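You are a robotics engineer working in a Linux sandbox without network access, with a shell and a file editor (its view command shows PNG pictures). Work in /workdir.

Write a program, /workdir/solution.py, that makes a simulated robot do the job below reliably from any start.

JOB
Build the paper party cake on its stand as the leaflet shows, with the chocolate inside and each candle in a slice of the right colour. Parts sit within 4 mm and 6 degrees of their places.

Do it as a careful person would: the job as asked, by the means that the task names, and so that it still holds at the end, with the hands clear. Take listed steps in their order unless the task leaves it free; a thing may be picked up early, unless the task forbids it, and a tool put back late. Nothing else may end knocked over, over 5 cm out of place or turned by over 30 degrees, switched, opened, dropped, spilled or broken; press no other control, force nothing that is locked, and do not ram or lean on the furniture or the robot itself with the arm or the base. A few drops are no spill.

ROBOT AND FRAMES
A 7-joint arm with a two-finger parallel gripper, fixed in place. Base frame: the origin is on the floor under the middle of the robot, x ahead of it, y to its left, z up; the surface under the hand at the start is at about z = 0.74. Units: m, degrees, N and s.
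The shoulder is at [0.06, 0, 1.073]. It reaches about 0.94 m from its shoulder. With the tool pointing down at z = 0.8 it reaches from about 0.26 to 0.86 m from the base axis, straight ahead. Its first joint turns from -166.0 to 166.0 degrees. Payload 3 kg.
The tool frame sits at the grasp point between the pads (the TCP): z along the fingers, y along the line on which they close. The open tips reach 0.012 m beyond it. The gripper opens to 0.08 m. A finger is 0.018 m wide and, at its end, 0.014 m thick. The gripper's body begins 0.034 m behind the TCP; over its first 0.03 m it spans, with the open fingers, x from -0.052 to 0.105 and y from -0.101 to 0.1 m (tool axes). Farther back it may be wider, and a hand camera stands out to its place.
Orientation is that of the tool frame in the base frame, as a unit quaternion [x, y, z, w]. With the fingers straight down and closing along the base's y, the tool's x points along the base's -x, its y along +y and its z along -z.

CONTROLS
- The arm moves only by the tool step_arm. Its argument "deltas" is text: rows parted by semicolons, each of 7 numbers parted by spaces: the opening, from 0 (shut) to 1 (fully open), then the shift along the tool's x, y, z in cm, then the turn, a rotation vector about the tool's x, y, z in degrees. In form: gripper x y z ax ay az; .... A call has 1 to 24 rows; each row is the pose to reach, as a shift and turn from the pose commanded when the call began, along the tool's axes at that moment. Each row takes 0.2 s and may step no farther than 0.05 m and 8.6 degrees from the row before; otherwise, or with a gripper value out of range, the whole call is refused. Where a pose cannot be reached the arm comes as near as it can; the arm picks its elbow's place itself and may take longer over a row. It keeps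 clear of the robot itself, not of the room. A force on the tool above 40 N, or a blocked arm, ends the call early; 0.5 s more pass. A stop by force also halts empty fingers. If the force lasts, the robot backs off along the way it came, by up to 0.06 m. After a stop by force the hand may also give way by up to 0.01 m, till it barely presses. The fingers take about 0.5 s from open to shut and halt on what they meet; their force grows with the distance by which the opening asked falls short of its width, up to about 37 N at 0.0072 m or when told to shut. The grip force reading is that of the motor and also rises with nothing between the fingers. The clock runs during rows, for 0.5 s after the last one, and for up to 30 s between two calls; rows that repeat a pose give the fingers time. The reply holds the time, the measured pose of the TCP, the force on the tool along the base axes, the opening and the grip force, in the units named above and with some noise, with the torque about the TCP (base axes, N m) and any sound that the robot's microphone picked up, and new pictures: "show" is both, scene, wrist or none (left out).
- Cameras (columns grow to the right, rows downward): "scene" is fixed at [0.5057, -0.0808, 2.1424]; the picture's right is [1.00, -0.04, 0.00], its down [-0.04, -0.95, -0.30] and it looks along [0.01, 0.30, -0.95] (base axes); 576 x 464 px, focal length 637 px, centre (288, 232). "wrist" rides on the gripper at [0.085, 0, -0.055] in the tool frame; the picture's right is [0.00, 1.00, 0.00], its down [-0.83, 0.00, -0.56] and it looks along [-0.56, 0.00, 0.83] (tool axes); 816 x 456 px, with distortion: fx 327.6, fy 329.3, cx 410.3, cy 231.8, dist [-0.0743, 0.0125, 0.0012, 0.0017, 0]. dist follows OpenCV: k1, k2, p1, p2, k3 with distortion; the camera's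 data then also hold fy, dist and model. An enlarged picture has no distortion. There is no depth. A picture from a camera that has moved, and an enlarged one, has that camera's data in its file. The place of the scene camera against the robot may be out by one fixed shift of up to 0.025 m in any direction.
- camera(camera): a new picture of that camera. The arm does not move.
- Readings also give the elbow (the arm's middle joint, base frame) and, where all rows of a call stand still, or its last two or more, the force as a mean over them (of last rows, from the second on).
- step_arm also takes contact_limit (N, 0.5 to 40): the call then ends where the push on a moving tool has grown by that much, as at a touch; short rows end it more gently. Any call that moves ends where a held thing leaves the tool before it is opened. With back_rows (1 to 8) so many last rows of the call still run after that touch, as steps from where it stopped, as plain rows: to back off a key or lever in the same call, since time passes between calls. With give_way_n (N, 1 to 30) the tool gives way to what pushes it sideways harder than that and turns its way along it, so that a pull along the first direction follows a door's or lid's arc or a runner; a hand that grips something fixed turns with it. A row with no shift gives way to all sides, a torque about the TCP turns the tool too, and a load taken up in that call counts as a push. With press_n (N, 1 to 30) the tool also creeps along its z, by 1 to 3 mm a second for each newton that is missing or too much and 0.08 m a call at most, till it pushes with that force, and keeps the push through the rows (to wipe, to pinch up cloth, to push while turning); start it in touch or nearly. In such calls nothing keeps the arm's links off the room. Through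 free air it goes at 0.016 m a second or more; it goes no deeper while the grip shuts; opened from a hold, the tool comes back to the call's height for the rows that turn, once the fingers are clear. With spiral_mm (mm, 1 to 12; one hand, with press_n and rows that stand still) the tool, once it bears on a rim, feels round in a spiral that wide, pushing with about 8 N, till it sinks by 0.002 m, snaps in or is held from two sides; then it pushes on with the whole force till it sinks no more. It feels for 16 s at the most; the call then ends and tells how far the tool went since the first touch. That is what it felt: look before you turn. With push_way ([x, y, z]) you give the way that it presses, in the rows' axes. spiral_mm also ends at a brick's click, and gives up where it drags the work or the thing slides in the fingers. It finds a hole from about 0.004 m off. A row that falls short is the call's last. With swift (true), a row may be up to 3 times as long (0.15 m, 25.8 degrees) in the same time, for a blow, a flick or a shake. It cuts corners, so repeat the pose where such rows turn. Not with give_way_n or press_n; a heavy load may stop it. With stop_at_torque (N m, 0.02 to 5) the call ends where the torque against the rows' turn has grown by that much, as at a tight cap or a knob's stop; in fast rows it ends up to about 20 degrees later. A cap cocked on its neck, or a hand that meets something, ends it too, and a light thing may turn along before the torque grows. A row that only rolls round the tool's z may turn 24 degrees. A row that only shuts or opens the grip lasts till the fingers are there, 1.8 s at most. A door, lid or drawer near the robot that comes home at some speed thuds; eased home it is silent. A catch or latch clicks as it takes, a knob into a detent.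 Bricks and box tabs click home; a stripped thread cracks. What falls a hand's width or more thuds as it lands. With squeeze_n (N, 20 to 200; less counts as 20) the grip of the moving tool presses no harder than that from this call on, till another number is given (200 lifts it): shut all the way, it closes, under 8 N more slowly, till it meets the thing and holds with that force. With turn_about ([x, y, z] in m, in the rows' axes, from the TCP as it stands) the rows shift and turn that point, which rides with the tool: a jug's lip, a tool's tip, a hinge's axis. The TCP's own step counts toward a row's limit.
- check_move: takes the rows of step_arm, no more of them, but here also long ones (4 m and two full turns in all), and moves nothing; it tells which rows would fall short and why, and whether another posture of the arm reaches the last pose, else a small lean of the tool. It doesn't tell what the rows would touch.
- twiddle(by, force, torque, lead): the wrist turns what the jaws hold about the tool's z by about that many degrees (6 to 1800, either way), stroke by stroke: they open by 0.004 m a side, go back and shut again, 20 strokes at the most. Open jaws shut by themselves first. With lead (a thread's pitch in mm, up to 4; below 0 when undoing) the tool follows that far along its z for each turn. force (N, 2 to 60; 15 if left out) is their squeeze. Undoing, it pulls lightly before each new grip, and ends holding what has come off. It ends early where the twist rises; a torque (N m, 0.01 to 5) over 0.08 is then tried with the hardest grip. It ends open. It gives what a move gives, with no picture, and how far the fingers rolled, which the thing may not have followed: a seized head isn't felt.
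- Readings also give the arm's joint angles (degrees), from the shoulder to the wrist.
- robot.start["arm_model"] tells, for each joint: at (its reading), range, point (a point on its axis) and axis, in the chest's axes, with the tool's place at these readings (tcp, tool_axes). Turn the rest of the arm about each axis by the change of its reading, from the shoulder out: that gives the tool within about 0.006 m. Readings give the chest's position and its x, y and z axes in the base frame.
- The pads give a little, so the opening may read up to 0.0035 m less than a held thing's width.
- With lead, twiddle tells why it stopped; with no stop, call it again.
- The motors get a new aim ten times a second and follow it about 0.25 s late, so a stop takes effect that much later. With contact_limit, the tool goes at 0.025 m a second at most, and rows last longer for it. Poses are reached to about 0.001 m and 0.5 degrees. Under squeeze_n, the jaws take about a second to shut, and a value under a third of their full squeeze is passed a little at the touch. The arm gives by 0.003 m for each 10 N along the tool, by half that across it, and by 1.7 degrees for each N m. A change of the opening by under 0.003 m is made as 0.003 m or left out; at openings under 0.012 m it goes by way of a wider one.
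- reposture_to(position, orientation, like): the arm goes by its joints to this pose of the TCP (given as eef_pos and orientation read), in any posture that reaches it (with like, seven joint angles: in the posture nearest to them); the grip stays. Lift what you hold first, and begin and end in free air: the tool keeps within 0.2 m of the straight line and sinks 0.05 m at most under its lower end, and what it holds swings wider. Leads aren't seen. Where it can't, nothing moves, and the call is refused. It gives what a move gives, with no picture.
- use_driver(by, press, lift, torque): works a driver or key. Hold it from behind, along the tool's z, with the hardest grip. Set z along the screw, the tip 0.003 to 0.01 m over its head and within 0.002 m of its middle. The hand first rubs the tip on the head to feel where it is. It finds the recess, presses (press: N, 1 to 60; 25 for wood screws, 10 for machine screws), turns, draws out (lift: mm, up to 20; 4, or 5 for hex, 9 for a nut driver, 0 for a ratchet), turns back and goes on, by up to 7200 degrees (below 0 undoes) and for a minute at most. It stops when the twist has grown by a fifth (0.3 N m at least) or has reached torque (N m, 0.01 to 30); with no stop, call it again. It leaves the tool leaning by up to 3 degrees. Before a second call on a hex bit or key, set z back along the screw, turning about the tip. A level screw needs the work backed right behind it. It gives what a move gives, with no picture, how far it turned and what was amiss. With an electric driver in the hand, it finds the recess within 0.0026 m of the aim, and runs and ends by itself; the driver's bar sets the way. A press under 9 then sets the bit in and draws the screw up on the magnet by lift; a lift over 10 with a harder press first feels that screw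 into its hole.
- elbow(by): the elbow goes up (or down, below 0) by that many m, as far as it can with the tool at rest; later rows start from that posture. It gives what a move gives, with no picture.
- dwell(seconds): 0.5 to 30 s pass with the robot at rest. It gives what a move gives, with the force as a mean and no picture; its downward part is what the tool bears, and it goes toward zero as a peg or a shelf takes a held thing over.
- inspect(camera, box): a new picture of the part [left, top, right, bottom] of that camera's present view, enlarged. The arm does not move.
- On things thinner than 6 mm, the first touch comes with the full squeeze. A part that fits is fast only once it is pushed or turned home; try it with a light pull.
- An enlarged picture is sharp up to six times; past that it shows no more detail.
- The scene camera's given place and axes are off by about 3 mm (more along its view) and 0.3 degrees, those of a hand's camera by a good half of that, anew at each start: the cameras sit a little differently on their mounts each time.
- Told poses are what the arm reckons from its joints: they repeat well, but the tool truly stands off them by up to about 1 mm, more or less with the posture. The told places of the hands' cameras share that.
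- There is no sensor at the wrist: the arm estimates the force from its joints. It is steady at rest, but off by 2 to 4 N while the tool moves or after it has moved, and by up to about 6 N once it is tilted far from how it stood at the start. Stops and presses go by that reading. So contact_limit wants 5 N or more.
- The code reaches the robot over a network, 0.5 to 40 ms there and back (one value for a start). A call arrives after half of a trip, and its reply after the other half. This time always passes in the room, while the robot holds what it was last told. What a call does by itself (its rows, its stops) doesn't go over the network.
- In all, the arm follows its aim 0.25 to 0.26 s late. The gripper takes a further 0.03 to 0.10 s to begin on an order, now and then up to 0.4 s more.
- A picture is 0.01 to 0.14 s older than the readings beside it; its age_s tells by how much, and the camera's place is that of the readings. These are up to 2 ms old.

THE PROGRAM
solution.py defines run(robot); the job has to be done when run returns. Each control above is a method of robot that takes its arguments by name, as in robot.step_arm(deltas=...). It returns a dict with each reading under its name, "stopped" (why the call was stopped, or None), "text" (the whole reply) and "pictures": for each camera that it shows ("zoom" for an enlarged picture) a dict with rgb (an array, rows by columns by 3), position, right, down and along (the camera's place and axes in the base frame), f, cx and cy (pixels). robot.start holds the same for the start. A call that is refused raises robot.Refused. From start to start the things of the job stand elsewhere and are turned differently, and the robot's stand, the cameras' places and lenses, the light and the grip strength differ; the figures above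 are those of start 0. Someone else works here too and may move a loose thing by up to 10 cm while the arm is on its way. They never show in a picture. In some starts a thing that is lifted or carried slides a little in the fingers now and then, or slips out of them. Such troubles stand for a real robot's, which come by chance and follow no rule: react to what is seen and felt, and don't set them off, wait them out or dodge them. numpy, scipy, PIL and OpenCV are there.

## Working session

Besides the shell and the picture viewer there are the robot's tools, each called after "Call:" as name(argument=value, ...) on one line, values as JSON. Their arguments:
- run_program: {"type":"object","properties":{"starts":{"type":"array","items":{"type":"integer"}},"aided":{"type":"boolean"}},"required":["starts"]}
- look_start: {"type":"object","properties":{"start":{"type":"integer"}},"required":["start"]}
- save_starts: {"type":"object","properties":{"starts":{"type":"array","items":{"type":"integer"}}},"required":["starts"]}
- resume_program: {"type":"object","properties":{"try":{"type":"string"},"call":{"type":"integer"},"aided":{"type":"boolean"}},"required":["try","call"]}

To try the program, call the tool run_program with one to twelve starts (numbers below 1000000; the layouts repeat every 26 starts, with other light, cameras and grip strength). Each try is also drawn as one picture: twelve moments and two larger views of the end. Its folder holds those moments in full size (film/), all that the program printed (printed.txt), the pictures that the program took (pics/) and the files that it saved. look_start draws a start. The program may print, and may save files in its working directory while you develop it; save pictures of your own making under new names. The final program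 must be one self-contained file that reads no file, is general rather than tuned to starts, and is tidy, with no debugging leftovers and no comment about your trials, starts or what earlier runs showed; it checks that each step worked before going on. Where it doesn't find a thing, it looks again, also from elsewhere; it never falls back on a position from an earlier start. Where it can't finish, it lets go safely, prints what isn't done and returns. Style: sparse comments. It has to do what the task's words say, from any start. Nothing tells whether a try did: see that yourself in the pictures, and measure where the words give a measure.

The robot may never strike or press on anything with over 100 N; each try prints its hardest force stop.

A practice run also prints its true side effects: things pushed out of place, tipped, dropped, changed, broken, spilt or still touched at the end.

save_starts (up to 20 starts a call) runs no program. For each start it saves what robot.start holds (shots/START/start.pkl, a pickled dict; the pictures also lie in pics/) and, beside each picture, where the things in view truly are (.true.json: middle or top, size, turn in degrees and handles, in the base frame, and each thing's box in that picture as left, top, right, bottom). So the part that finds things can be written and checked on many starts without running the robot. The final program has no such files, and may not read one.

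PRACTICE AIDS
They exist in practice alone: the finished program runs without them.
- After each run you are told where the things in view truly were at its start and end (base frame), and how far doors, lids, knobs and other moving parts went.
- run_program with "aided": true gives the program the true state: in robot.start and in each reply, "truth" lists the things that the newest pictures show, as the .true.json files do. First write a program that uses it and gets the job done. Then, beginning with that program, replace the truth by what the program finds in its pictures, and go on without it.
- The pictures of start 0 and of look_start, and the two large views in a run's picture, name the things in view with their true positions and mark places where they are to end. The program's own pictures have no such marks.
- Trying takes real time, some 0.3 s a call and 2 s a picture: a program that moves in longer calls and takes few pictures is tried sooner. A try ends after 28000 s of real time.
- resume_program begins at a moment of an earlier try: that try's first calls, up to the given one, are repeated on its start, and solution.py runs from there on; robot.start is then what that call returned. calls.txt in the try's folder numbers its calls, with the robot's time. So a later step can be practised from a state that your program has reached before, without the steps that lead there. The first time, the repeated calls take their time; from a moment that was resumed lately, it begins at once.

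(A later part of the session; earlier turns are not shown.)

```bash
cd /workdir && cat src/a_head.py src/b_shape.py src/c_vision.py
```

```text
"""Builds the paper party cake on its stand, step by step as the leaflet shows."""
import contextlib
import itertools
from collections import namedtuple

import cv2
import numpy as np
from numpy.linalg import inv, norm
from scipy import ndimage
from scipy.spatial import ConvexHull
from scipy.spatial.transform import Rotation

MM = 1e-3
UP = np.array([0.0, 0.0, 1.0])


# ---------------------------------------------------------------- poses

def pose(p=(0, 0, 0), R=None):
    T = np.eye(4)
    T[:3, 3] = p
    if R is not None:
        T[:3, :3] = R
    return T


def turn(axis, degrees):
    c, s = np.cos(np.radians(degrees)), np.sin(np.radians(degrees))
    i, j = {'x': (1, 2), 'y': (2, 0), 'z': (0, 1)}[axis]
    T = np.eye(4)
    T[i, i], T[i, j], T[j, i], T[j, j] = c, -s, s, c
    return T


def apply(T, points):
    return np.asarray(points) @ T[:3, :3].T + T[:3, 3]


def shifted(T, by):
    return pose(T[:3, 3] + by, T[:3, :3])


def rotvec(R):
    return Rotation.from_matrix(R[:3, :3]).as_rotvec()


def rotmat(v):
    return cv2.Rodrigues(np.asarray(v, float))[0]


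def difference(A, B):
    """The shift and the turn (base axes) that take A to B."""
    return np.r_[B[:3, 3] - A[:3, 3], rotvec(B @ inv(A))]


def nudged(T, step):
    return pose(T[:3, 3] + step[:3], rotmat(step[3:]) @ T[:3, :3])


def unit(v):
    return v / np.maximum(norm(v, axis=-1, keepdims=True), 1e-12)


def wrap(angle, period=360.0):
    return (angle + period / 2) % period - period / 2


def heading(v):
    return np.degrees(np.arctan2(v[1], v[0]))


def flat(degrees):
    return np.array([np.cos(np.radians(degrees)), np.sin(np.radians(degrees)), 0.0])


def tilt(T):
    return np.degrees(np.arccos(np.clip(T[2, 2], -1, 1)))


def askew(T):
    """Whether none of its axes stands upright."""
    return np.abs(T[2, :3]).max() < np.cos(np.radians(4))


def level(T):
    """The nearest upright pose."""
    return pose(T[:3, 3]) @ turn('z', np.degrees(np.arctan2(T[1, 0] - T[0, 1], T[0, 0] + T[1, 1])))


def apart(A, B):
    return norm(A[:3, 3] - B[:3, 3])


# ---------------------------------------------------------------- shapes (drawn in mm, origin under the middle)

def planes_of(points, grow=0.0):
    planes = np.unique(ConvexHull(points).equations.round(7), axis=0)
    return planes - (0, 0, 0, grow)


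def ring(r, z, n):
    a = np.arange(n) * 2 * np.pi / n
    return np.column_stack([r * np.cos(a), r * np.sin(a), np.full(n, float(z))])


def cuboid(x, y, z):
    return np.array(list(itertools.product(x, y, z)), float)


def skin_of(points, step):
    """Points spread over the convex hull of the given ones."""
    out = []
    for corners in points[ConvexHull(points).simplices]:
        n = int(norm(corners - np.roll(corners, 1, 0), axis=1).max() / step * 1.5) + 1
        out.append(np.array([(i, j, n - i - j) for i in range(n + 1) for j in range(n + 1 - i)]) / n @ corners)
    out = np.vstack([points, *out])
    return out[np.unique((out / step).round(), axis=0, return_index=True)[1]]


class Shape:
    """Edges to fit to pictures, and convex bodies that hide and collide."""

    def __init__(self, smooth=False):
        self.smooth = smooth  # shows its outline only
        self.edges = np.zeros((0, 8))  # point, direction, weight, and +1 or -1 where the inner side is lighter or darker
        self.cones, self.solids, self.hulls = [], [], []

    def add(self, points, along, weight, inside):
        rows = np.column_stack([points * MM, along, np.tile((weight, inside), (len(points), 1))])
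        self.edges = np.vstack([self.edges, rows])
        return self

    def line(self, a, b, weight=1.0, step=2.0, inside=0):
        a, b = np.array(a, float), np.array(b, float)
        n = max(int(round(norm(b - a) / step)), 2)
        points = a + (np.arange(n)[:, None] + 0.7) / (n + 0.4) * (b - a)
        return self.add(points, np.tile(unit(b - a), (n, 1)), weight, inside)

    def loop(self, corners, weight=1.0, step=2.0, inside=0):
        for a, b in zip(corners, np.roll(corners, -1, 0)):
            self.line(a, b, weight, step, inside)
        return self

    def circle(self, r, z, n, weight=1.0, x=0.0, arc=180.0, inside=0):
        a = np.radians(((np.arange(n) + 0.5) / n * 2 - 1) * arc)
        points = np.column_stack([x + r * np.cos(a), r * np.sin(a), np.full(n, float(z))])
        return self.add(points, np.column_stack([-np.sin(a), np.cos(a), np.zeros(n)]), weight, inside)

    def cone(self, r0, z0, r1, z1, n, weight=1.0):
        for share in (np.arange(n) + 0.5) / n:
            self.cones.append(((r0 + share * (r1 - r0)) * MM, (z0 + share * (z1 - z0)) * MM, (r1 - r0) / (z1 - z0), weight))
        return self

    def solid(self, points, hides=True):
        self.hulls.append(np.array(points, float) * MM)
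        if hides:
            self.solids.append(planes_of(self.hulls[-1], -0.2 * MM))
        return self

    def drum(self, *profile, hides=True):
        return self.solid(np.vstack([ring(r, z, 36 if r > 10 else 12) for r, z in profile]), hides)

    def join(self, other, T=np.eye(4)):
        self.edges = np.vstack([self.edges, np.column_stack(
            [apply(T, other.edges[:, :3]), other.edges[:, 3:6] @ T[:3, :3].T, other.edges[:, 6:]])])
        self.solids += [planes @ inv(T) for planes in other.solids]
        self.hulls += [apply(T, hull) for hull in other.hulls]
        return self

    @property
    def corners(self):
        return np.vstack(self.hulls)

    @property
    def bulk(self):
        return self.edges[:, 6].sum() + 2 * sum(cone[3] for cone in self.cones)

    def solids_at(self, T):
        return [planes @ inv(T) for planes in self.solids]

    def outline(self, eye):
        """The fixed edges, with the contours that the round parts show to this eye."""
        rows = [self.edges]
        if self.cones:
            r, z, slope, weight = np.array(self.cones).T
            cos = (r + slope * (eye[2] - z)) / max(np.hypot(eye[0], eye[1]), 1e-6)
            for side in (-1, 1):
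                a = np.arctan2(eye[1], eye[0]) + side * np.arccos(np.clip(cos, -1, 1))
                along = unit(np.column_stack([slope * np.cos(a), slope * np.sin(a), np.ones(len(a))]))
                rows.append(np.column_stack([r * np.cos(a), r * np.sin(a), z, along, weight, 0 * z])[np.abs(cos) < 0.95])
        return np.vstack(rows)


# ---------------------------------------------------------------- pictures and model fitting

FROM_AFAR = (4, 3, 2, 1.2, 0.7, 0.5)  # how far (mm) each round of a fit looks for edges


class View:
    """A pinhole picture; T is the camera's pose (x right, y down, z along)."""

    def __init__(self, picture):
        axes = np.array([picture['right'], picture['down'], picture['along']], float).T
        u, _, vt = np.linalg.svd(axes)
        self.T = pose(picture['position'], u @ vt)
        self.f, self.centre = picture['f'], np.array([picture['cx'], picture['cy']]) - 0.5
        rgb = np.ascontiguousarray(picture['rgb'][..., :3], np.uint8)
        self.valid = np.ones(rgb.shape[:2], bool)
        if picture.get('dist') is not None:
            lens = np.array([[self.f, 0, self.centre[0]], [0, picture['fy'], self.centre[1]], [0, 0, 1]])
            self.centre = self.centre + (50, 20)
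            ideal = np.array([[self.f, 0, self.centre[0]], [0, self.f, self.centre[1]], [0, 0, 1]])
            size = (rgb.shape[1] + 100, rgb.shape[0] + 40)
            maps = cv2.initUndistortRectifyMap(lens, np.array(picture['dist'], float), None, ideal, size, cv2.CV_32FC1)
            self.valid = cv2.remap(np.ones(rgb.shape[:2], np.float32), *maps, cv2.INTER_LINEAR) > 0.99
            rgb = cv2.remap(rgb, *maps, cv2.INTER_CUBIC, borderMode=cv2.BORDER_REPLICATE)
        self.rgb = rgb
        self.size = np.array(rgb.shape[1::-1])
        self.blurs = {}
        self.hand = []

    @property
    def eye(self):
        return self.T[:3, 3]

    def project(self, points):
        c = apply(inv(self.T), points)
        return self.f * c[..., :2] / np.maximum(c[..., 2:], 1e-3) + self.centre

    def depth(self, points):
        return (np.asarray(points) - self.eye) @ self.T[:3, 2]

    def shows(self, pixels, margin=3):
        inside = np.all((pixels >= margin) & (pixels < self.size - 1 - margin), -1)
        u, v = np.moveaxis(np.clip(pixels, 0, self.size - 1).astype(int), -1, 0)
        return inside & self.valid[v, u]

    def silhouette(self, hulls):
        mask = np.zeros(self.valid.shape, np.uint8)
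        for hull in hulls:
            if (self.depth(hull) > 0.01).sum() > 2:
                cv2.fillConvexPoly(mask, cv2.convexHull(self.project(hull[self.depth(hull) > 0.01]).astype(np.int32)), 1)
        return mask

    def blurred(self, blur):
        """The picture on a scale that lifts dark contrasts."""
        if blur not in self.blurs:
            self.blurs[blur] = cv2.GaussianBlur(np.sqrt(self.rgb.astype(np.float32) + 20) * 20, (0, 0), 0.8 * blur)
        return self.blurs[blur]

    def edge_maps(self, shrink):
        """For eight directions, how near each pixel of the shrunken picture is to an edge across it."""
        image = cv2.resize(self.blurred(1), None, fx=shrink, fy=shrink, interpolation=cv2.INTER_AREA)
        gx, gy = (cv2.Sobel(image, cv2.CV_32F, *order) / 4 for order in ((1, 0), (0, 1)))
        whole = np.sqrt((gx ** 2 + gy ** 2).sum(2)) + 1e-3
        maps = []
        for c, s in ring(1, 0, 16)[:8, :2].tolist():
            across = norm(gx * c + gy * s, axis=2)
            strength = np.clip((across - 4) / 22, 0, 1) ** 0.7 * (across / whole) ** 10
            maps.append(np.pad(cv2.GaussianBlur(strength, (0, 0), 0.7)[2:-2, 2:-2], 2))
        return np.array(maps)


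def lookup(image, pixels, border=cv2.BORDER_REPLICATE):
    return cv2.remap(image, pixels.astype(np.float32), None, cv2.INTER_LINEAR, borderMode=border)


def hidden(eye, points, solids):
    """Which points a convex solid, given by its planes, hides from the eye."""
    out = np.zeros(len(points), bool)
    for planes in solids:
        rate = (points - eye) @ planes[:, :3].T
        cross = -(planes[:, :3] @ eye + planes[:, 3]) / np.where(np.abs(rate) < 1e-9, 1e-9, rate)
        out |= np.where(rate < -1e-9, cross, 0).max(1) < np.minimum(np.where(rate >= -1e-9, cross, 1).min(1), 1)
    return out


def visible_edges(view, shape, T, blockers=(), framed=True):
    """The shape's edge rows that the view can show, with their pixels and normals."""
    rows = shape.outline(apply(inv(T), view.eye))
    points = apply(T, rows[:, :3])
    pixels = view.project(points)
    tangent = view.project(points + rows[:, 3:6] @ T[:3, :3].T * MM) - pixels
    depth = view.depth(points)
    keep = (depth > 0.02) & (norm(tangent, axis=1) * depth > 0.2 * view.f * MM)
    if framed:
        keep &= view.shows(pixels)
    beyond = points + (points - view.eye) * 0.3 * shape.smooth
    keep[keep] = ~hidden(view.eye, beyond[keep], shape.solids_at(T))
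    keep[keep] = ~hidden(view.eye, points[keep], [*view.hand, *blockers])
    return rows[keep], pixels[keep], unit(tangent[keep])[:, ::-1] * (1, -1)


def find_edges(view, shape, T, reach, blockers=()):
    """Looks for the picture's edge across each visible edge point of the shape, within reach (m)."""
    rows, pixels, normal = visible_edges(view, shape, T, blockers)
    if len(rows) < 6:
        return None
    scale = view.f / np.median(view.depth(apply(T, rows[:, :3])))
    span = max(reach * scale, 2.0)
    blur = 1 if span < 9 else 2 if span < 20 else 3
    steps = np.arange(-int(span / blur * 1.5) - 2, int(span / blur * 1.5) + 3) * blur / 1.5
    lines = pixels[:, None] + steps[None, :, None] * normal[:, None]
    tangent = normal[:, None, ::-1] * (1, -1)
    profile = sum(lookup(view.blurred(blur), lines + k * blur * tangent) for k in (-2, 0, 2)) / 3
    change = profile[:, 2:] - profile[:, :-2]
    slope = norm(change, axis=2) * (change.sum(2) * rows[:, 7:] >= 0)
    before, middle, after = slope[:, :-2], slope[:, 1:-1], slope[:, 2:]
    peaks = (middle >= before) & (middle > after) & (middle > 4)
    merit = np.where(peaks, np.minimum(middle, 80) ** 0.7 * np.exp(-(steps[2:-2] / span) ** 2 * 1.5), 0)
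    best = merit.argmax(1)
    a, b, c = (m[np.arange(len(best)), best] for m in (before, middle, after))
    offset = steps[2:-2][best] + 0.5 * (a - c) / np.minimum(a - 2 * b + c, -1e-6) * blur / 1.5
    found = merit.max(1) > 0
    offset = np.where(found, offset, 0)
    return dict(local=rows[:, :3], target=pixels + offset[:, None] * normal, normal=normal, offset=offset,
                scale=scale, weight=rows[:, 6], trust=found * np.clip((b - 3) / 12, 0, 1))


def misfits(view, T, edges):
    """Distances (m) of the shape's edge points from the found edges, and how they change with the pose."""
    points = apply(T, edges['local'])
    pixels = view.project(points)
    xy = (pixels - view.centre) / view.f
    n = edges['normal']
    way = np.column_stack([n, -(n * xy).sum(1)]) @ view.T[:3, :3].T
    error = ((pixels - edges['target']) * n).sum(1) * view.depth(points) / view.f
    return error, np.hstack([way, np.cross(points - T[:3, 3], way)])


def doubt(mm, degrees, frame=np.eye(4), arm=np.zeros(3)):
    """A pose's covariance, from spreads along the frame's axes; it turns about a point that lies arm behind it."""
    A = np.kron(np.eye(2), frame[:3, :3])
    A[:3, 3:] = np.cross(frame[:3, :3].T, arm).T
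    return A @ np.diag(np.r_[np.array(mm) * MM, np.radians(degrees)] ** 2) @ A.T


def fit(shape, view, T, spread, blockers=(), reaches=(3, 2, 1.2, 0.7, 0.5)):
    """Moves the shape onto the picture's edges; returns its pose and the share of its edges that are borne out."""
    prior, stiffness = T, inv(spread)
    for reach in reaches:
        edges = find_edges(view, shape, T, reach * MM, blockers)
        if edges is None:
            return T, 0.0
        noise = max(0.3 * reach * MM, 0.6 / edges['scale'])
        for _ in range(3):
            error, J = misfits(view, T, edges)
            w = edges['weight'] * edges['trust'] / (noise ** 2 + error ** 2) / 3
            step = -np.linalg.solve(stiffness + J.T @ (J * w[:, None]),
                                    stiffness @ difference(prior, T) + J.T @ (w * error))
            T = nudged(T, step)
    return T, support(shape, view, T, blockers)


def best_of(*fits):
    return max(fits, key=lambda result: result[1])


def support(shape, view, T, blockers=()):
    edges = find_edges(view, shape, T, 0.6 * MM, blockers)
    if edges is None:
        return 0.0
    slack = max(0.25 * MM * edges['scale'], 0.9)
    good = edges['weight'] * edges['trust'] * np.exp(-0.5 * (edges['offset'] / slack) ** 2)
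    return good.sum() / max(edges['weight'].sum(), 0.12 * shape.bulk)


def search(shape, view, guesses, radius, step, blockers=(), plane=np.eye(3)[:2]):
    """Slides each guessed pose about the plane, by up to radius; returns them at their best places, best first."""
    shrink = min(1.0, 1.2 * view.depth(guesses[0][:3, 3]) / (view.f * step))
    maps = view.edge_maps(shrink)
    line = np.arange(-round(radius / step), round(radius / step) + 1) * step
    shifts = np.array(list(itertools.product(line, line))) @ plane
    moved = (shifts @ view.T[:3, :3]).astype(np.float32)
    results = []
    for T in guesses:
        rows, _, normal = visible_edges(view, shape, T, blockers, framed=False)
        rows, normal = rows[::len(rows) // 120 + 1], normal[::len(rows) // 120 + 1]
        c = apply(inv(view.T) @ T, rows[:, :3]).astype(np.float32)[:, None] + moved
        u, v = (np.clip((view.f * c[..., k] / c[..., 2] + view.centre[k] + 0.5) * shrink, 0, maps.shape[2 - k] - 1)
                .astype(int) for k in (0, 1))
        way = np.round(heading(normal.T) / 22.5).astype(int) % 8
        score = rows[:, 6] @ maps[way[:, None], v, u] / (rows[:, 6].sum() + 5)
        results.append((score.max(), shifted(T, shifts[score.argmax()])))
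    return [T for _, T in sorted(results, key=lambda result: -result[0])]
```

```bash
cd /workdir && cat src/d_parts.py src/e_arm.py
```

```text
# ---------------------------------------------------------------- the kit (mm)

def stand_shape():
    shape = Shape().circle(81, 6, 120, inside=1).circle(81, -4, 120, 0.5, inside=1)
    section = ((0, 4.5), (-1, 0), (1, 0), (-1, 2.5), (1, 2.5))
    rib = Shape().solid([(x, y, z) for x in (32, 77) for y, z in section])
    for y, z in section[:3]:
        rib.line((34, y, z), (72, y, z), 0.5, 2.7)
    for k in range(6):
        shape.join(rib, turn('z', 60 * k))
    return shape.drum((81, -4), (81, 0)).drum((81, -36), (81, 6), hides=False)


def slice_shape():
    """A wedge with its origin under the hole and x pointing outward."""
    corners = [(12.56, 36.56), (-29.5, 12.27), (-29.5, -12.27), (12.56, -36.56)]
    shape = Shape().circle(3.7, 38, 24, inside=-1)
    for z, weight, inside in ((38, 1, 0), (0, 0.4, 0), (14.7, 0.4, 1), (20.1, 0.4, -1)):
        shape.circle(75.5, z, 36, weight, -53.5, 28.96, inside)
        for a, b in zip(corners, corners[1:]):
            shape.line((*a, z), (*b, z), weight, 2, inside)
    for a in corners:
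        shape.line((*a, 0), (*a, 38), 0.5)
    arc = [75.5 * flat(a)[:2] - (53.5, 0) for a in np.linspace(-28.96, 28.96, 9)]
    return shape.solid([(*a, z) for a in arc + corners[1:3] for z in (0, 38)])


def box_shape():
    shape = Shape().circle(29, 44, 72).circle(25.9, 43, 72, inside=-1).cone(29, 9.5, 29, 44, 16)
    shape.circle(29, 9.5, 60, 0.5).circle(29, 15.9, 60, 0.5)
    return shape.drum((29, 9.5), (29, 42.5)).drum((23, 0), (23, 9.5)).drum((29, 42), (29, 44), hides=False)


def chocolate_shape(upturned=False):
    profile = [(r, 19.6 - z if upturned else z) for r, z in ((14, 0), (14.2, 11), (11.95, 14.9), (2.45, 19.6))]
    shape = Shape(smooth=True)
    for low, high, n in zip(profile, profile[1:], (10, 4, 5)):
        shape.cone(*low, *high, n)
    for r, z in profile:
        shape.circle(r, z, 48, 0.7)
    return shape.drum(*profile)


def lid_shape():
    shape = Shape().circle(29, 14, 72).circle(29, 5.9, 72, 0.5).cone(29, 5.9, 29, 14, 4)
    shape.cone(3.46, 15, 3.46, 22.7, 6).circle(3.46, 15, 16, 0.5).circle(1.94, 24, 10, 0.3)
    return shape.drum((29, 5.9), (29, 14), (28, 15)).drum((3.46, 15), (3.46, 22.7), (1.94, 24)).drum((25, 0), (25, 6))


def top_shape():
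    shape = Shape().circle(18, 24, 60).circle(3.8, 24, 24, inside=-1).circle(18, 0, 48, 0.5).cone(18, 0, 18, 24, 12)
    return shape.drum((18, 0), (18, 24))


def stick_shape(height):
    shape = Shape().cone(3.47, 1.3, 3.47, height, int(height / 2)).circle(3.47, 1.3, 24).circle(1.94, 0, 16)
    return shape.drum((1.94, 0), (3.47, 1.3), (3.47, height))


def candle_shape():
    shape = stick_shape(52.1).circle(3.47, 52.1, 16).cone(1, 52.6, 3, 56.7, 3).cone(3, 56.7, 0.4, 66, 6)
    return shape.drum((1, 52.1), (3, 56.7), (0.4, 66))


def star_shape():
    """The star lies in the plane of x and z."""
    shape = stick_shape(42)
    points = np.array([(8.53 if k % 2 else 19) * flat(90 + 36 * k)[[0, 2, 1]] + (0, 0, 50.2) for k in range(10)])
    half = np.array([0, 3.6, 0])
    shape.loop(points - half).loop(points + half)
    for k, point in enumerate(points):
        shape.line(point - half, point + half, 0.5)
        if k % 2 == 0:
            shape.solid([p + h for p in (points[k - 1], point, points[k + 1], points.mean(0)) for h in (half, -half)])
    return shape


def holder_shape():
    square = np.array([(-1, -1, 0), (1, -1, 0), (1, 1, 0), (-1, 1, 0)])
    shape = Shape().loop(square * 11 + UP * 14, 0.5).loop(square * 11, 0.3)
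    return shape.solid(cuboid((-11, 11), (-11, 11), (0, 14)))


def leaflet_shape():
    """An A3 board with its lower edge along x, leaning back toward y."""
    rise = flat(60)[[2, 0, 1]]
    left, right = np.array([(-210, 0, 8), (210, 0, 8)])
    shape = Shape().loop([left, right, right + rise * 297, left + rise * 297], step=6, inside=1)
    for low in range(0, 297, 9):
        face = [side + rise * up for side in (left, right) for up in (low, low + 9)]
        shape.solid(face + [(p[0], 170, 0) for p in face], hides=False)
    return shape


class Kind:
    """period: the turn after which it looks the same (0 if round)
    grips: middle (x, y), heading of the closing line, width
    tips: heights of the fingertips over its foot, the best first
    entry, rim: how far over its seat it first meets the cake, and how high the cake then stands round it
    give: how far it is squashed by each newton of grip; housed: its shape with the holder in which it stands
    """

    def __init__(self, name, shape, period=0, grips=(), tips=(), entry=0, rim=0, give=0, housed=None):
        self.name, self.shape, self.period, self.grips, self.tips = name, shape, period, grips, tips
        self.entry, self.rim, self.give, self.housed = entry * MM, rim * MM, give * MM, housed
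        self.height = shape.corners[:, 2].max()
        self.skin = np.vstack([skin_of(hull, 6 * MM) for hull in shape.hulls]) if grips else None


STAND = Kind('stand', stand_shape(), 60)
HOLDER = Kind('holder', holder_shape(), 90)
LEAFLET = Kind('leaflet', leaflet_shape(), 360)
MAT = Kind('mat', Shape().solid(cuboid((-390, 390), (-215, 115), (-9, 0)), hides=False), 360)
OTHER_WORK = Kind('other work', Shape().solid(cuboid((490, 700), (-20, 400), (-9, 120)), hides=False), 360)
SLICE = Kind('slice', slice_shape(), 360, [(-3.75, 0, 0, 51.4), (-3.3, -9.1, 120, 63.3), (-3.3, 9.1, 60, 63.3)],
             (20, 28), 38, 6, 0.135)
BOX = Kind('round tier box', box_shape(), 0, [(0, 0, 0, 58)], (24, 34), 10, 10, 0.03)
CHOCOLATE = Kind('chocolate', chocolate_shape(), 0, [(0, 0, 0, 28)], (6,), 31, 31)
LID = Kind('lid', lid_shape(), 0, [(0, 0, 0, 58)], (8.5, 10.5), 5.9, 5.9, 0.1)
TOP = Kind('top tier', top_shape(), 0, [(0, 0, 0, 36)], (7, 14), 9, 0, 0.045)
STAR = Kind('star', star_shape(), 180, [(0, 0, 90, 7.2)], (41,), 14, 14, 0, star_shape().join(HOLDER.shape))
CANDLE = Kind('candle', candle_shape(), 0, [(0, 0, 0, 7)], (32, 40), 14, 14, 0, candle_shape().join(HOLDER.shape))


def tilts(*degrees):
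    return [turn('x', a) for a in degrees]


# how a part may look after a fall; the chocolate may go in either way up
FALLEN = {SLICE: [(SLICE.shape, [turn('y', a) @ turn('z', b) for a in (25, 90) for b in (0, 120, -120)])],
          BOX: [(BOX.shape, tilts(30, 58, 90))], LID: [(LID.shape, tilts(20, 40, 60))], TOP: [(TOP.shape, tilts(30, 60, 90))],
          CHOCOLATE: [(CHOCOLATE.shape, tilts(30, 60, 90)), (chocolate_shape(upturned=True), tilts(0, 26, 57))],
          STAR: [(STAR.shape, tilts(75, 90, 105))], CANDLE: [(CANDLE.shape, tilts(60, 75, 90, 105))]}

STEPS = ((SLICE, 'pink', 3), (SLICE, 'brown', 3), (BOX, 'teal', 1), (CHOCOLATE, 'gold', 1), (LID, 'white', 1),
         (TOP, 'pink', 1), (STAR, 'gold', 1), (CANDLE, 'blue', 3), (CANDLE, 'gold', 3))
BAYS = dict(pink=(270, 30, 150), brown=(90, 210, 330))
BAY_RADIUS = 54.3 * MM
CANDLE_GOES_IN = dict(blue='pink', gold='brown')
STACK = {BOX: (STAND, 28), CHOCOLATE: (BOX, 13), LID: (BOX, 38.1), TOP: (LID, 15), STAR: (TOP, 10),
         CANDLE: (SLICE, 24)}
PLATE = 36 * MM  # the stand's floor over the mat
MAT_THICKNESS = 9 * MM
TABLE_HEIGHT = 0.74

# ranges of hue, saturation and value, and the size of a patch (mm)
COLOURS = dict(pink=((-35, 12), (0.2, 0.62), (0.3, 9), 36), brown=((5, 32), (0.45, 1), (0.08, 0.68), 50),
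               teal=((140, 185), (0.36, 1), (0.42, 9), 50), gold=((36, 66), (0.62, 1), (0.2, 9), 14),
               white=((-60, 300), (0, 0.2), (0.7, 9), 50), blue=((190, 235), (0.4, 1), (0.12, 9), 14),
               pale=((62, 175), (0.04, 0.24), (0.6, 9), 150), mat=((130, 195), (0.14, 0.6), (0.12, 0.7), 0))
STAND_TINT = np.array([0.96, 1.07, 0.97])
MAT_VALUE = 0.45


def colour_masks(view, gains=1.0):
    """For each named colour, where the picture shows it; the mat sets the brightness."""
    rgb = cv2.GaussianBlur(view.rgb, (0, 0), 0.7) * gains / 255
    h, s, v = np.moveaxis(cv2.cvtColor(rgb.astype(np.float32), cv2.COLOR_RGB2HSV), 2, 0)
    h = (h + 60) % 360 - 60
    mat = (h > 130) & (h < 195) & (s > 0.14) & (v > 0.15) & view.valid
    v = v * (MAT_VALUE / np.median(v[mat]) if mat.mean() > 0.02 else 1)
    return {name: np.all([view.valid] + [(c >= low) & (c <= high) for c, (low, high) in zip((h, s, v), ranges[:3])], 0)
            for name, ranges in COLOURS.items()}


def spots(view, mask, frame, reach, size, least):
    """Places on the frame's level, within reach (x, y), where the mask covers a patch of that size; best first."""
    x, y = (np.arange(-r, r, 2 * MM) for r in reach)
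    grid = apply(frame, np.stack([*np.meshgrid(x, y), np.zeros((len(y), len(x)))], -1))
    cover = lookup(mask.astype(np.float32), view.project(grid), cv2.BORDER_CONSTANT)
    cover = cv2.GaussianBlur(cover, (0, 0), size / 7)
    peaks = (cover > least) & (cover == ndimage.maximum_filter(cover, int(size / 2) | 1))
    return list(grid[peaks][np.argsort(-cover[peaks])])


# ---------------------------------------------------------------- hand and arm

DOWN = pose(R=np.diag([-1.0, 1.0, -1.0]))  # fingers down, camera looking along x
WIDEST = 80 * MM
SQUEEZE = 20
LIGHTEST_GRIP, FIRMEST_GRIP = 2.4, 5.5
PINCH_GIVE = 0.3 * MM  # of jaws and paper together, for each newton
TOUCH = 6
MOST_CALLS = 2500

FINGER = Shape().solid(cuboid((-9, 9), (0, 14), (-6, 12))).solid(
    [*cuboid((-9, 9), (2, 15), [-6]), *cuboid((-11, 11), (10, 26), (-24, -34))])
PALM = Shape().solid([*cuboid((-20, 20), (-98, 98), [-34]), *cuboid((-27, 27), (-102, 102), [-55]),
                      *cuboid((-33, 33), (-103, 103), [-100])]).solid(cuboid((-53, -20), (-15, 15), (-84, -41)))
FINGER_SKIN = np.vstack([skin_of(hull, step * MM) for hull, step in zip(FINGER.hulls, (3.5, 6))])
BODY_SKIN = np.vstack([skin_of(hull, 9 * MM) for hull in PALM.hulls] + [
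    skin_of(cuboid(*sides), step) * MM for *sides, step in (
        ((70, 106), (-16, 16), (-82, -43), 9), ((30, 75), (-12, 12), (-105, -65), 12),
        ((-52, 52), (-90, 90), (-165, -100), 30), ((-55, 55), (-55, 55), (-290, -165), 40))])
WRIST_SKIN = skin_of(cuboid((-150, -30), (-80, 80), (-265, -150)), 18) * MM  # x points away from the forearm


class Setback(Exception):
    """A step went wrong and can be tried again."""


class Obstacle(Setback):
    """The hand met something where nothing was expected."""


class Stuck(Exception):
    """The job can't go on."""


def jaws(opening):
    return [turn('z', side) @ pose((0, opening / 2, 0)) for side in (0, 180)]


def finger_skin(opening):
    return np.vstack([apply(jaw, FINGER_SKIN) for jaw in jaws(opening)])


class Arm:
    def __init__(self, robot):
        self.robot, self.state, self.calls = robot, robot.start, 0
        self.aim, self.grip, self.gripped = self.pose, 1.0, None
        self.lens = robot.start['pictures']['wrist']
        self.mount, self.fix = inv(self.pose) @ View(self.lens).T, np.eye(4)
        model = robot.start['arm_model']
        _, shoulder, _, elbow, wrist, _, _ = np.array(model['point'])
        self.shoulder = shoulder + robot.start['chest position']
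        self.upper, self.fore = norm(elbow - shoulder), norm(wrist - elbow)
        self.kink = np.arccos(unit(wrist - elbow) @ model['axis'][4])
        self.length = (model['tcp'] - wrist) @ model['axis'][6]
        self.offset = np.sqrt(((model['tcp'] - wrist) ** 2).sum() - self.length ** 2)
        self.twist_middle, self.twist_span = np.mean(model['range'][6]), np.ptp(model['range'][6]) / 2

    @property
    def pose(self):
        return pose(self.state['eef_pos'], Rotation.from_quat(self.state['orientation']).as_matrix())

    @property
    def opening(self):
        return self.state['opening']

    @property
    def holds(self):
        return self.gripped is not None and self.opening > self.gripped - 2.5 * MM and self.state['grip_force'] > 0.9

    def call(self, name, **arguments):
        self.calls += 1
        if self.calls > MOST_CALLS:
            raise Stuck('too many attempts')
        reply = getattr(self.robot, name)(**arguments)
        if 'eef_pos' in reply:
            self.state = reply
        return reply

    def posture(self, poses):
        """With the elbow up: the reach to spare (m), the wrist's bend, and its twist from the middle of its range."""
        z = poses[:, :3, 2]
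        hub = poses[:, :3, 3] - self.length * z - self.shoulder
        forearm = unit(hub * (1, 1, 0)) - 0.4 * UP
        for _ in range(4):
            side = unit(forearm - z * (forearm * z).sum(1, keepdims=True))
            wrist = hub - self.offset * side
            far = norm(wrist, axis=1, keepdims=True)
            fold = np.arccos(np.clip((self.fore ** 2 + far ** 2 - self.upper ** 2) / (2 * self.fore * far), -1, 1))
            slope = np.arcsin(wrist[:, 2:] / far) - fold - self.kink
            forearm = unit(wrist * (1, 1, 0)) * np.cos(slope) + UP * np.sin(slope)
        twist = heading([-(side * poses[:, :3, 0]).sum(1), (side * poses[:, :3, 1]).sum(1)])
        bend = np.degrees(np.arccos(np.clip((forearm * z).sum(1), -1, 1)))
        return self.upper + self.fore - far[:, 0], bend, wrap(twist - self.twist_middle)

    def strain(self, poses, slack=0.0):
        """A cost for each pose, infinite where the arm can't take it."""
        spare, bend, twist = self.posture(poses)
        play = self.twist_span - np.abs(twist)
        cost = np.clip(1 - spare / 0.025, 0, 1) * 3 + np.clip(1 - bend / 35, 0, 1) * 4 + np.clip(1 - play / 45, 0, 1) * 3
        cost += 4 * (spare < 0.005)
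        able = (spare > 0.001 - 0.002 * slack) & (spare < 0.44) & (bend > 12 - 4 * slack) & (play > 16 - 8 * slack)
        return np.where(able, cost, np.inf)

    def unfold(self, T):
        """Place, lean and heading, the last counted the way that the wrist can turn."""
        axis = np.cross(-UP, T[:3, 2])
        lean = unit(axis) * np.arctan2(norm(axis), -T[2, 2])
        facing = heading(-rotmat(-lean) @ T[:3, 0])
        near = heading(T[:3, 3] - self.shoulder) - self.twist_middle - self.posture(T[None])[2][0]
        return np.r_[T[:3, 3], lean, np.radians(near + wrap(facing - near))]

    def between(self, A, B, step=0.03):
        a, b = self.unfold(A), self.unfold(B)
        turned = np.degrees(norm(b[3:6] - a[3:6]) + abs(b[6] - a[6]))
        n = int(max(apart(A, B) / step, turned / 7)) + 1
        return [pose(c[:3], rotmat(c[3:6])) @ turn('z', np.degrees(c[6])) @ DOWN for c in np.linspace(a, b, n + 1)[1:]]

    def follow(self, path, **options):
        """Runs through the poses; returns why it was stopped, if it was."""
        mended = False
        while path:
            part = path[:20]
            rows = [(self.grip, *(100 * T[:3, 3]), *np.degrees(rotvec(T))) for T in inv(self.aim) @ np.array(part)]
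            deltas = ';'.join(' '.join(f'{value:.4f}' for value in row) for row in rows)
            stopped = self.call('step_arm', deltas=deltas, squeeze_n=SQUEEZE, **options)['stopped']
            short = stopped or apart(part[-1], self.pose) > 5 * MM
            self.aim = self.pose if short else nudged(part[-1], 0.4 * difference(part[-1], self.pose))
            if self.gripped is not None and not self.holds:
                raise Setback('the part slipped out of the fingers')
            if not short:
                path = path[20:]
            elif 'left the tool' in str(stopped):  # a light grip may be taken for a lost one
                k = max(int(np.argmin([norm(difference(self.aim, T) * (1, 1, 1, 0.2, 0.2, 0.2)) for T in part])), 1)
                path = self.between(self.aim, path[k]) + path[k + 1:] if k < len(path) else []
            elif stopped or mended or norm(self.state['force']) > TOUCH or apart(part[-1], self.pose) > 15 * MM:
                return stopped or 'fell short'
            else:
                mended, path = True, self.between(self.aim, part[-1]) + path[20:]
        return None

    def move(self, T, step=0.02, **options):
        return self.follow(self.between(self.aim, T, step) + [T], **options)

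    def open_to(self, width):
        self.grip, self.gripped = float(np.clip(width / WIDEST, 0, 1)), None
        self.follow([self.aim] * 2)

    def pinch(self, width):
        """Grips a paper part lightly. The jaws crush what stands a millimetre in their way, so the touch is
        left to their shortest stroke, which runs a little past the opening asked."""
        least, more = width + 1.3 * MM, 0.5 * MM
        for _ in range(9):
            self.open_to(least + more + 4 * MM)
            self.open_to(least + more)
            start = self.opening
            if start < least:
                more += 0.3 * MM
                continue
            for stroke in (2.05 * MM, 2.4 * MM):
                if self.opening > start - 0.8 * MM and self.state['grip_force'] < 1:
                    self.open_to(start - stroke)
            if self.state['grip_force'] > LIGHTEST_GRIP:
                self.gripped = self.opening
                return
            least, more = start - (FIRMEST_GRIP - self.state['grip_force']) * PINCH_GIVE, 0.5 * MM

    def clasp(self, width):
        """Grips a firm part with the least steady squeeze."""
        self.open_to(0)
        if width - 4 * MM < self.opening < width + 2 * MM:
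            self.gripped = self.opening

    def raise_elbow(self):
        across = np.cross(UP, unit((self.pose[:3, 3] - self.length * self.pose[:3, 2] - self.shoulder) * (1, 1, 0)))
        if abs((self.state['elbow'] - self.shoulder) @ across) > 0.06:
            self.call('elbow', by=0.2)
            self.aim = self.pose

    def look(self, points=None):
        """A picture of the hand's camera, enlarged about the points if any are given."""
        size = np.array(self.lens['rgb'].shape[1::-1])
        share = 1.0
        if points is not None:
            c = apply(inv(self.pose @ self.mount @ self.fix), points)
            xy = np.clip(c[:, :2] / np.maximum(c[:, 2:], 0.02), -1.5, 1.5)
            xy = xy * np.polyval([*self.lens['dist'][1::-1], 1], (xy ** 2).sum(1, keepdims=True))
            pixels = np.clip(xy * (self.lens['f'], self.lens['fy']) + (self.lens['cx'], self.lens['cy']), 0, size)
            share = max((np.ptp(pixels, axis=0) / size).max() + 0.04, 1 / 6)
        if share < 0.9:
            half = share * size / 2
            middle = np.clip((pixels.min(0) + pixels.max(0)) / 2, half, size - half)
            box = [int(value) for value in (*(middle - half), *(middle + half))]
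            view = View(self.call('inspect', camera='wrist', box=box)['pictures']['zoom'])
        else:
            view = View(self.call('camera', camera='wrist')['pictures']['wrist'])
        view.tool = pose(self.pose[:3, 3], (view.T @ inv(self.mount))[:3, :3])
        view.T = view.tool @ self.mount @ self.fix
        solids = PALM.solids_at(view.tool) + [s for jaw in jaws(self.opening) for s in FINGER.solids_at(view.tool @ jaw)]
        view.hand = [planes - (0, 0, 0, 1.2 * MM) for planes in solids]
        return view

    def facing(self, point, distance, bearing, slope):
        """The tool's pose from which the camera looks at the point, down by slope degrees."""
        T = turn('z', bearing) @ DOWN @ turn('y', slope - np.degrees(np.arcsin(self.mount[2, 2])))
        camera = T @ self.mount
        return shifted(T, point - camera[:3, 2] * distance - camera[:3, 3])


class Relief:
    """The heights of all that stands on the table, widened by four margins."""
    TIGHT, FAIR, WIDE, AMPLE = range(4)
    CORNER = np.array([-0.7, -0.45, 0.0])

    def __init__(self, mat, hulls):
        self.frame = shifted(inv(mat), -self.CORNER)
        heights = np.full((1000, 1400), -MAT_THICKNESS, np.float32)
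        for hull in sorted((apply(self.frame, hull) for hull in hulls), key=lambda hull: hull[:, 2].max()):
            outline = cv2.convexHull((hull[:, :2] / MM * 16).astype(np.int32))
            cv2.fillConvexPoly(heights, outline, float(hull[:, 2].max()), shift=4)
        self.maps = []
        for size in (3, 7, 11, 21):
            heights = cv2.dilate(heights, cv2.getStructuringElement(cv2.MORPH_ELLIPSE, (size, size)))
            self.maps.append(heights)

    def room(self, poses, points):
        """For each margin and pose, the least height of the points over the relief."""
        M = (self.frame @ poses).astype(np.float32)
        x, y, z = np.moveaxis(M[:, :3, :3] @ points.T.astype(np.float32) + M[:, :3, 3:], 1, 0)
        cells = np.clip(y / MM + 0.5, 0, 999).astype(int) * 1400 + np.clip(x / MM + 0.5, 0, 1399).astype(int)
        return np.array([(z - heights.take(cells)).min(1) for heights in self.maps])
```

```bash
cd /workdir && cat src/f_table.py
```

```text
# ---------------------------------------------------------------- what is where

BORNE_OUT = 0.6
MAT_PLANES = planes_of(MAT.shape.corners * (1, 1, 9))


class Thing:
    def __init__(self, kind, colour='', T=None):
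        self.kind, self.colour, self.T = kind, colour, T
        self.shape = kind.shape  # as it is looked for
        self.seat = None  # its place in the cake, once it is there
        self.lost_at = None

    def forget(self):
        self.lost_at, self.T, self.seat = self.T[:3, 3], None, None

    def __str__(self):
        return f'{self.colour} {self.kind.name}'.replace('gold candle', 'yellow candle')

    @property
    def hulls(self):
        return [apply(self.T, hull) for hull in self.kind.shape.hulls]

    @property
    def corners(self):
        return apply(self.T, self.kind.shape.corners)

    @property
    def solids(self):
        return self.kind.shape.solids_at(self.T)


class Table:
    """Finds the things, keeps their places, and moves the hand among them."""

    def __init__(self, arm):
        self.arm = arm
        self.stand, self.mat, self.leaflet = Thing(STAND), Thing(MAT), Thing(LEAFLET)
        self.fixtures = [self.stand, self.mat, self.leaflet]
        self.parts = [Thing(kind, colour) for kind, colour, count in STEPS for _ in range(count)]
        self.held = self.in_hand = None
        self.gains = 1.0

    def things(self, but=()):
        return [thing for thing in self.fixtures + self.parts
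                if thing.T is not None and thing is not self.held and thing not in but]

    def blockers(self, *but):
        return [planes for thing in self.things(but) for planes in thing.solids]

    def relief(self, *but):
        return Relief(self.mat.T, [hull for thing in self.things(but) for hull in thing.hulls])

    def missing(self):
        return [part for part in self.parts if part.T is None]

    def holders_at(self, T):
        return [thing for thing in self.fixtures if thing.kind is HOLDER and apart(thing.T, T) < 0.012]

    # -- moving about

    def body_room(self, relief, poses):
        twists = self.arm.posture(poses)[2] + self.arm.twist_middle
        wrists = poses @ np.array([turn('z', 180 - twist) for twist in twists])
        return np.minimum(relief.room(poses, BODY_SKIN), relief.room(wrists, WRIST_SKIN))

    def awkwardness(self, relief, poses, opening):
        """A cost for standing in each pose, infinite where the hand would touch something or can't get."""
        cost = self.arm.strain(poses)
        able = np.isfinite(cost)
        if able.any():
            tips = relief.room(poses[able], finger_skin(opening)) < 0.8 * MM
            body = self.body_room(relief, poses[able]) < np.array([[3], [3], [8], [8]]) * MM
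            cost[able] += np.where(tips[Relief.TIGHT] | body[Relief.FAIR], np.inf, (0, 4, 1, 0) @ tips + (0, 0, 4, 4) @ body)
        return cost

    def route(self, relief, goal):
        """Straight up, across as low as is safe, and straight down."""
        start = self.arm.aim
        load = finger_skin(max(self.arm.opening, self.arm.grip * WIDEST))
        if self.held:
            load = np.vstack([load, apply(self.in_hand, self.held.kind.skin)])
        lowest = min(apply(T, load)[:, 2].min() - T[2, 3] for T in (start, goal))
        least = max(min(start[2, 3], goal[2, 3]), self.mat.T[2, 3] + 0.052 - lowest)
        hub = pose(apply(self.mat.T, (0, -0.14, 0))) @ turn('z', heading(self.mat.T[:3, 1])) @ DOWN
        for corners in ([start, goal], [start, hub, goal]):
            for height in least + np.r_[0:0.06:0.01, 0.06:0.32:0.02]:
                tops = [shifted(T, UP * max(height - T[2, 3], 0)) for T in corners]
                across = tops[:1] + [T for A, B in zip(tops, tops[1:]) for T in self.arm.between(A, B)]
                checked = np.array([T for A, B in zip(across, across[1:]) for T in self.arm.between(A, B, 0.012)] + tops)
                if (np.isfinite(self.arm.strain(checked, slack=1)).all()
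                        and relief.room(checked, load)[Relief.WIDE].min() > 7 * MM
                        and self.body_room(relief, checked)[Relief.WIDE].min() > 8 * MM):
                    return self.arm.between(start, tops[0], 0.02) + across + tops[-1:] + self.arm.between(
                        tops[-1], goal, 0.02) + [goal]
        return None

    def run_path(self, path):
        stopped = self.arm.follow(path)
        if stopped:
            raise Obstacle(f'the move was stopped ({stopped})')
        self.arm.raise_elbow()

    def travel(self, goal):
        path = self.route(self.relief(), goal)
        if path is None:
            raise Setback('no clear way')
        self.run_path(path)

    def view_from_near(self, point, distance, aside=0, slope=65):
        """Takes the camera where it sees the point, as nearly as it can from the asked side and slope."""
        outward = heading(point - self.arm.shoulder)
        options = np.array(list(itertools.product(range(-180, 180, 15), (0, -10, 10, -20), (1, 1.2, 1.5))))
        poses = np.array([self.arm.facing(point, distance * far, outward + aside + bearing, slope + steeper)
                          for bearing, steeper, far in options])
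        relief = self.relief()
        cost = np.abs(options - (0, 0, 1)) @ (1 / 15, 1 / 6, 10) + self.awkwardness(relief, poses, WIDEST)
        for k in np.argsort(cost)[:12]:
            if np.isfinite(cost[k]) and (path := self.route(relief, poses[k])):
                self.run_path(path)
                return True
        return False

    # -- the fixed things

    def stand_spots(self, view):
        level = pose(self.arm.shoulder * (1, 1, 0) + UP * (TABLE_HEIGHT + MAT_THICKNESS + PLATE))
        found = spots(view, colour_masks(view)['pale'], level, (0.9, 0.9), COLOURS['pale'][3], 0.3)
        return [spot for spot in found if 0.35 < norm(spot - level[:3, 3]) < 0.85][:3]

    def spot_stand(self, view, spot):
        guesses = search(STAND.shape, view, [pose(spot) @ turn('z', a) for a in range(0, 60, 4)], 0.045, 2.5 * MM)
        return best_of(*(fit(STAND.shape, view, T, doubt((4, 4, 6), (1, 1, 3)), reaches=(6, 4, 3, 2, 1.2, 0.7))
                         for T in guesses[:3]))

    def find_stand(self):
        arm, pictures = self.arm, self.arm.robot.start['pictures']
        hints = [spot for name in ('wrist', 'scene') for spot in self.stand_spots(View(pictures[name]))]
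        ahead = heading(arm.pose[:3, 3] - arm.shoulder)
        hints += [flat(ahead + a) * 0.65 + UP * TABLE_HEIGHT for a in (0, 40, -40, 80, -80)]
        for hint in hints:
            goal = arm.facing(hint, 0.42, heading(hint - arm.shoulder), 56)
            goal[2, 3] = max(goal[2, 3], TABLE_HEIGHT + 0.31)
            if not np.isfinite(arm.strain(goal[None])[0]):
                continue
            arm.raise_elbow()
            arm.move(goal, 0.03)
            view = arm.look()
            for spot in self.stand_spots(view):
                T, share = self.spot_stand(view, spot)
                if share > BORNE_OUT:
                    self.stand.T = level(T)
                    return view
        raise Stuck('the stand was not found')

    def lay_out(self, view):
        """Takes the mat's turn and the light's tint from a picture of the stand."""
        floor = lookup(view.rgb, view.project(apply(self.stand.T, ring(20, 0, 40) * MM))[None])[0]
        tint = np.median(floor, axis=0)
        self.gains = STAND_TINT * tint.mean() / tint
        mask = colour_masks(view, self.gains)['mat'].astype(np.float32)
        (x0, y0, _), (x1, y1, _) = MAT.shape.corners.min(0), MAT.shape.corners.max(0)
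        grid = cuboid(np.linspace(x0, x1, 40), np.linspace(y0, y1, 20), [-PLATE])
        self.stand.T = max((self.stand.T @ turn('z', a) for a in range(0, 360, 60)), key=lambda T: lookup(
            mask, view.project(apply(T, grid))[None], cv2.BORDER_CONSTANT).mean())
        self.mat.T = self.stand.T @ pose(-UP * PLATE)
        self.fixtures.append(Thing(OTHER_WORK, T=self.mat.T))

    def find_leaflet(self, view):
        behind = self.mat.T @ pose((0.05, 0.2, -MAT_THICKNESS))
        guesses = search(LEAFLET.shape, view, [behind @ turn('z', a) for a in range(-45, 46, 2)], 0.16, 4 * MM)
        T, share = best_of(*(fit(LEAFLET.shape, view, T, doubt((10, 10, 2), (0.5, 0.2, 3)), reaches=(8, 5, 3, 2, 1))
                             for T in guesses[:5]))
        if share > 0.5:
            self.leaflet.T = T
        else:
            self.fixtures += [Thing(LEAFLET, T=self.mat.T @ pose((x, 0.115, -MAT_THICKNESS))) for x in (-0.05, 0.2)]

    def calibrate(self):
        """Finds how the camera really sits on the hand, from views of the stand from all round."""
        rows, misses = [np.eye(12)[6:] / np.repeat((3 * MM, np.radians(0.3)), 3)[:, None]], [np.zeros(6)]
        scale = np.repeat((0.4 * MM, np.radians(0.12)), 3)
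        for view_point in ((0.34, 0, 50), (0.26, -50, 85), (0.18, -95, 60), (0.18, -10, 50), (0.3, 45, 55),
                           (0.18, 100, 80), (0.22, 170, 70)):
            if not self.view_from_near(self.stand.T[:3, 3], *view_point):
                continue
            view = self.arm.look(self.stand.corners)
            T, share = self.spot_stand(view, self.stand.T[:3, 3])
            T = T @ turn('z', -60 * round(heading((inv(self.stand.T) @ T)[:2, 0]) / 60))
            if share > BORNE_OUT:
                T, _ = fit(STAND.shape, view, T, doubt((9, 9, 9), (3, 3, 3)), reaches=(1, 0.7, 0.5))
                R = view.T[:3, :3]
                moves = np.block([[R, np.cross(R.T, T[:3, 3] - view.eye).T], [np.zeros((3, 3)), R]])
                rows.append(np.hstack([np.eye(6), -moves]) / scale[:, None])
                misses.append(difference(self.stand.T, T) / scale)
        if len(rows) < 4:
            raise Stuck('the stand was seen too seldom to set the camera by')
        rows.append(np.eye(12)[3:5] / np.radians(0.05))
        x = np.linalg.lstsq(np.vstack(rows), np.concatenate(misses + [np.zeros(2)]), rcond=None)[0]
        self.stand.T = level(nudged(self.stand.T, x[:6]))
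        self.mat.T = self.stand.T @ pose(-UP * PLATE)
        self.arm.fix = nudged(np.eye(4), x[6:])

    # -- the loose parts

    def rests(self, kind, eye, spot, postures):
        """Poses in which a part may lie on that line of sight: on the mat, the table or the cake, or across the mat's edge."""
        frame = self.mat.T
        eye, spot = apply(inv(frame), [eye, spot])
        low, high = MAT.shape.corners.min(0)[:2], MAT.shape.corners.max(0)[:2]
        decks = {round(thing.corners[:, 2].max() - frame[2, 3], 3) for thing in self.parts if thing.seat and thing.kind is SLICE}
        poses = []
        for posture in postures:
            middle = apply(posture, UP * 0.6 * kind.height)
            rise = middle[2] - apply(posture, kind.shape.corners)[:, 2].min()
            for deck in (0, PLATE, *sorted(decks)[:1]):
                place = (eye + (spot - eye) * (deck + rise - eye[2]) / (spot[2] - eye[2]))[:2]
                beyond = np.r_[place - high, low - place]
                if deck:
                    ways = [(np.eye(4), deck)] * int(norm(place) < 0.09)
                else:
                    ways = ([(np.eye(4), 0)] * int(beyond.max() < 0.02)
                            + [(np.eye(4), -MAT_THICKNESS)] * int(beyond.max() > -0.01)
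                            + [(turn('z', 90 * k) @ turn('y', lean), -MAT_THICKNESS) for k in range(4)
                               for lean in (12, 24) if abs(beyond[k]) < 0.045 and not kind.housed])
                yaws = range(0, 360, 12) if kind is SLICE or tilt(posture) > 1 else [0]
                for (lean, ground), yaw in itertools.product(ways, yaws):
                    T = lean @ turn('z', yaw) @ posture
                    foot = place - T[:2, 2] * 0.6 * kind.height
                    poses.append(frame @ shifted(T, (*foot, ground - apply(T, kind.shape.corners)[:, 2].min())))
        return poses

    def sunk(self, kind, T):
        """How deep the part would lie in the mat."""
        points = apply(inv(self.mat.T) @ T, kind.shape.corners)
        return np.clip(-(points @ MAT_PLANES[:, :3].T + MAT_PLANES[:, 3]).max(1), 0, None).max()

    def locate(self, part, view, spot):
        """The share borne out, pose and shape of the best fit there: standing, or else fallen."""
        kind, blockers = part.kind, self.blockers()
        near = [planes for thing in self.things() if norm(thing.T[:3, 3] - spot) < 0.15 for planes in thing.solids]
        best = (0.0, None, None)
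        for shape, postures in [(kind.housed or kind.shape, [np.eye(4)])] + FALLEN[kind] * (part.lost_at is not None):
            if best[0] > 0.75 or not (guesses := self.rests(kind, view.eye, spot, postures)):
                continue
            for T in search(shape, view, guesses, 0.03, 1.5 * MM, near)[:4 + len(postures)]:
                spread = doubt((3, 3, 3), (6, 6, 6)) if askew(T) or tilt(T) > 4 else doubt((3, 3, 1), (1.5, 1.5, 6))
                T, share = fit(shape, view, T, spread, blockers, (4, 3, 2, 2, 1.2, 0.7, 0.5))
                share -= 0.04 * max(self.sunk(kind, T) / MM - 2, 0)
                known = any(apart(other.T, T) < 0.015 for other in self.things(self.fixtures))
                if not known and view.shows(view.project(apply(T, kind.shape.corners))).mean() > 0.6:
                    best = max(best, (share, T, shape), key=lambda result: result[0])
        return best

    def coverage(self, view, mask, kind, T):
        """How much of the part's outline the mask fills."""
        inside = view.silhouette([apply(T, hull) for hull in kind.shape.hulls]) > 0
        return (mask & inside).sum() / max(inside.sum(), 1)

    def unexplained(self, view, colour):
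        """Where no known thing can account for that colour."""
        plain = [self.mat] + [self.stand] * (colour != 'white')
        plain += [part for part in self.parts if part.seat and part.kind.give and colour in ('blue', 'gold')]
        known = view.silhouette([hull for thing in self.things(plain) for hull in thing.hulls])
        return cv2.dilate(known, np.ones((5, 5), np.uint8)) == 0

    def scan(self):
        """Looks closely at each patch of colour that might be a missing part."""
        wide = self.arm.look()
        masks = colour_masks(wide, self.gains)
        frame = self.mat.T @ pose((0, -0.02, 0.025))
        for colour in ('pink', 'brown', 'white', 'blue', 'gold', 'teal'):
            patches = masks[colour] & self.unexplained(wide, colour)
            for spot in spots(wide, patches, frame, (0.5, 0.28), COLOURS[colour][3], 0.12)[:10]:
                wanted = {part.kind: part for part in self.missing()[::-1] if part.colour == colour}.values()
                pixel = wide.project(spot[None])
                if (not wanted or unit(spot - wide.eye)[2] > -0.62 or not wide.shows(pixel, 25)[0]
                        or not lookup(self.unexplained(wide, colour).astype(np.uint8), pixel[None])[0, 0]):
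                    continue
                view = self.arm.look(spot + cuboid((-48, 48), (-48, 48), (-25, 35)) * MM)
                share, T, shape, part = max(((*self.locate(part, view, spot), part) for part in wanted),
                                            key=lambda result: result[0])
                if share > BORNE_OUT and self.coverage(wide, masks[colour], part.kind, T) > 0.12:
                    part.T, part.shape = T, shape
                    if shape is part.kind.housed and not self.holders_at(T):
                        self.fixtures.append(Thing(HOLDER, T=level(T)))

    def survey(self):
        """Looks about, and again from other sides, until no part is missing."""
        views = [(apply(self.mat.T, (x, -0.03, 0)), 0.34) for x in (0.26, 0, -0.26)]
        for first in [part.lost_at for part in self.missing() if part.lost_at is not None][:1]:
            views = [(first, 0.25)] + sorted(views, key=lambda view: norm(view[0] - first))
        for aside in (0, 60, -60):
            for point, distance in views:
                if self.missing() and self.view_from_near(point, distance, aside, 65):
                    self.scan()

    def get_bearings(self):
        view = self.find_stand()
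        self.lay_out(view)
        self.find_leaflet(view)
        self.calibrate()
        self.survey()
```

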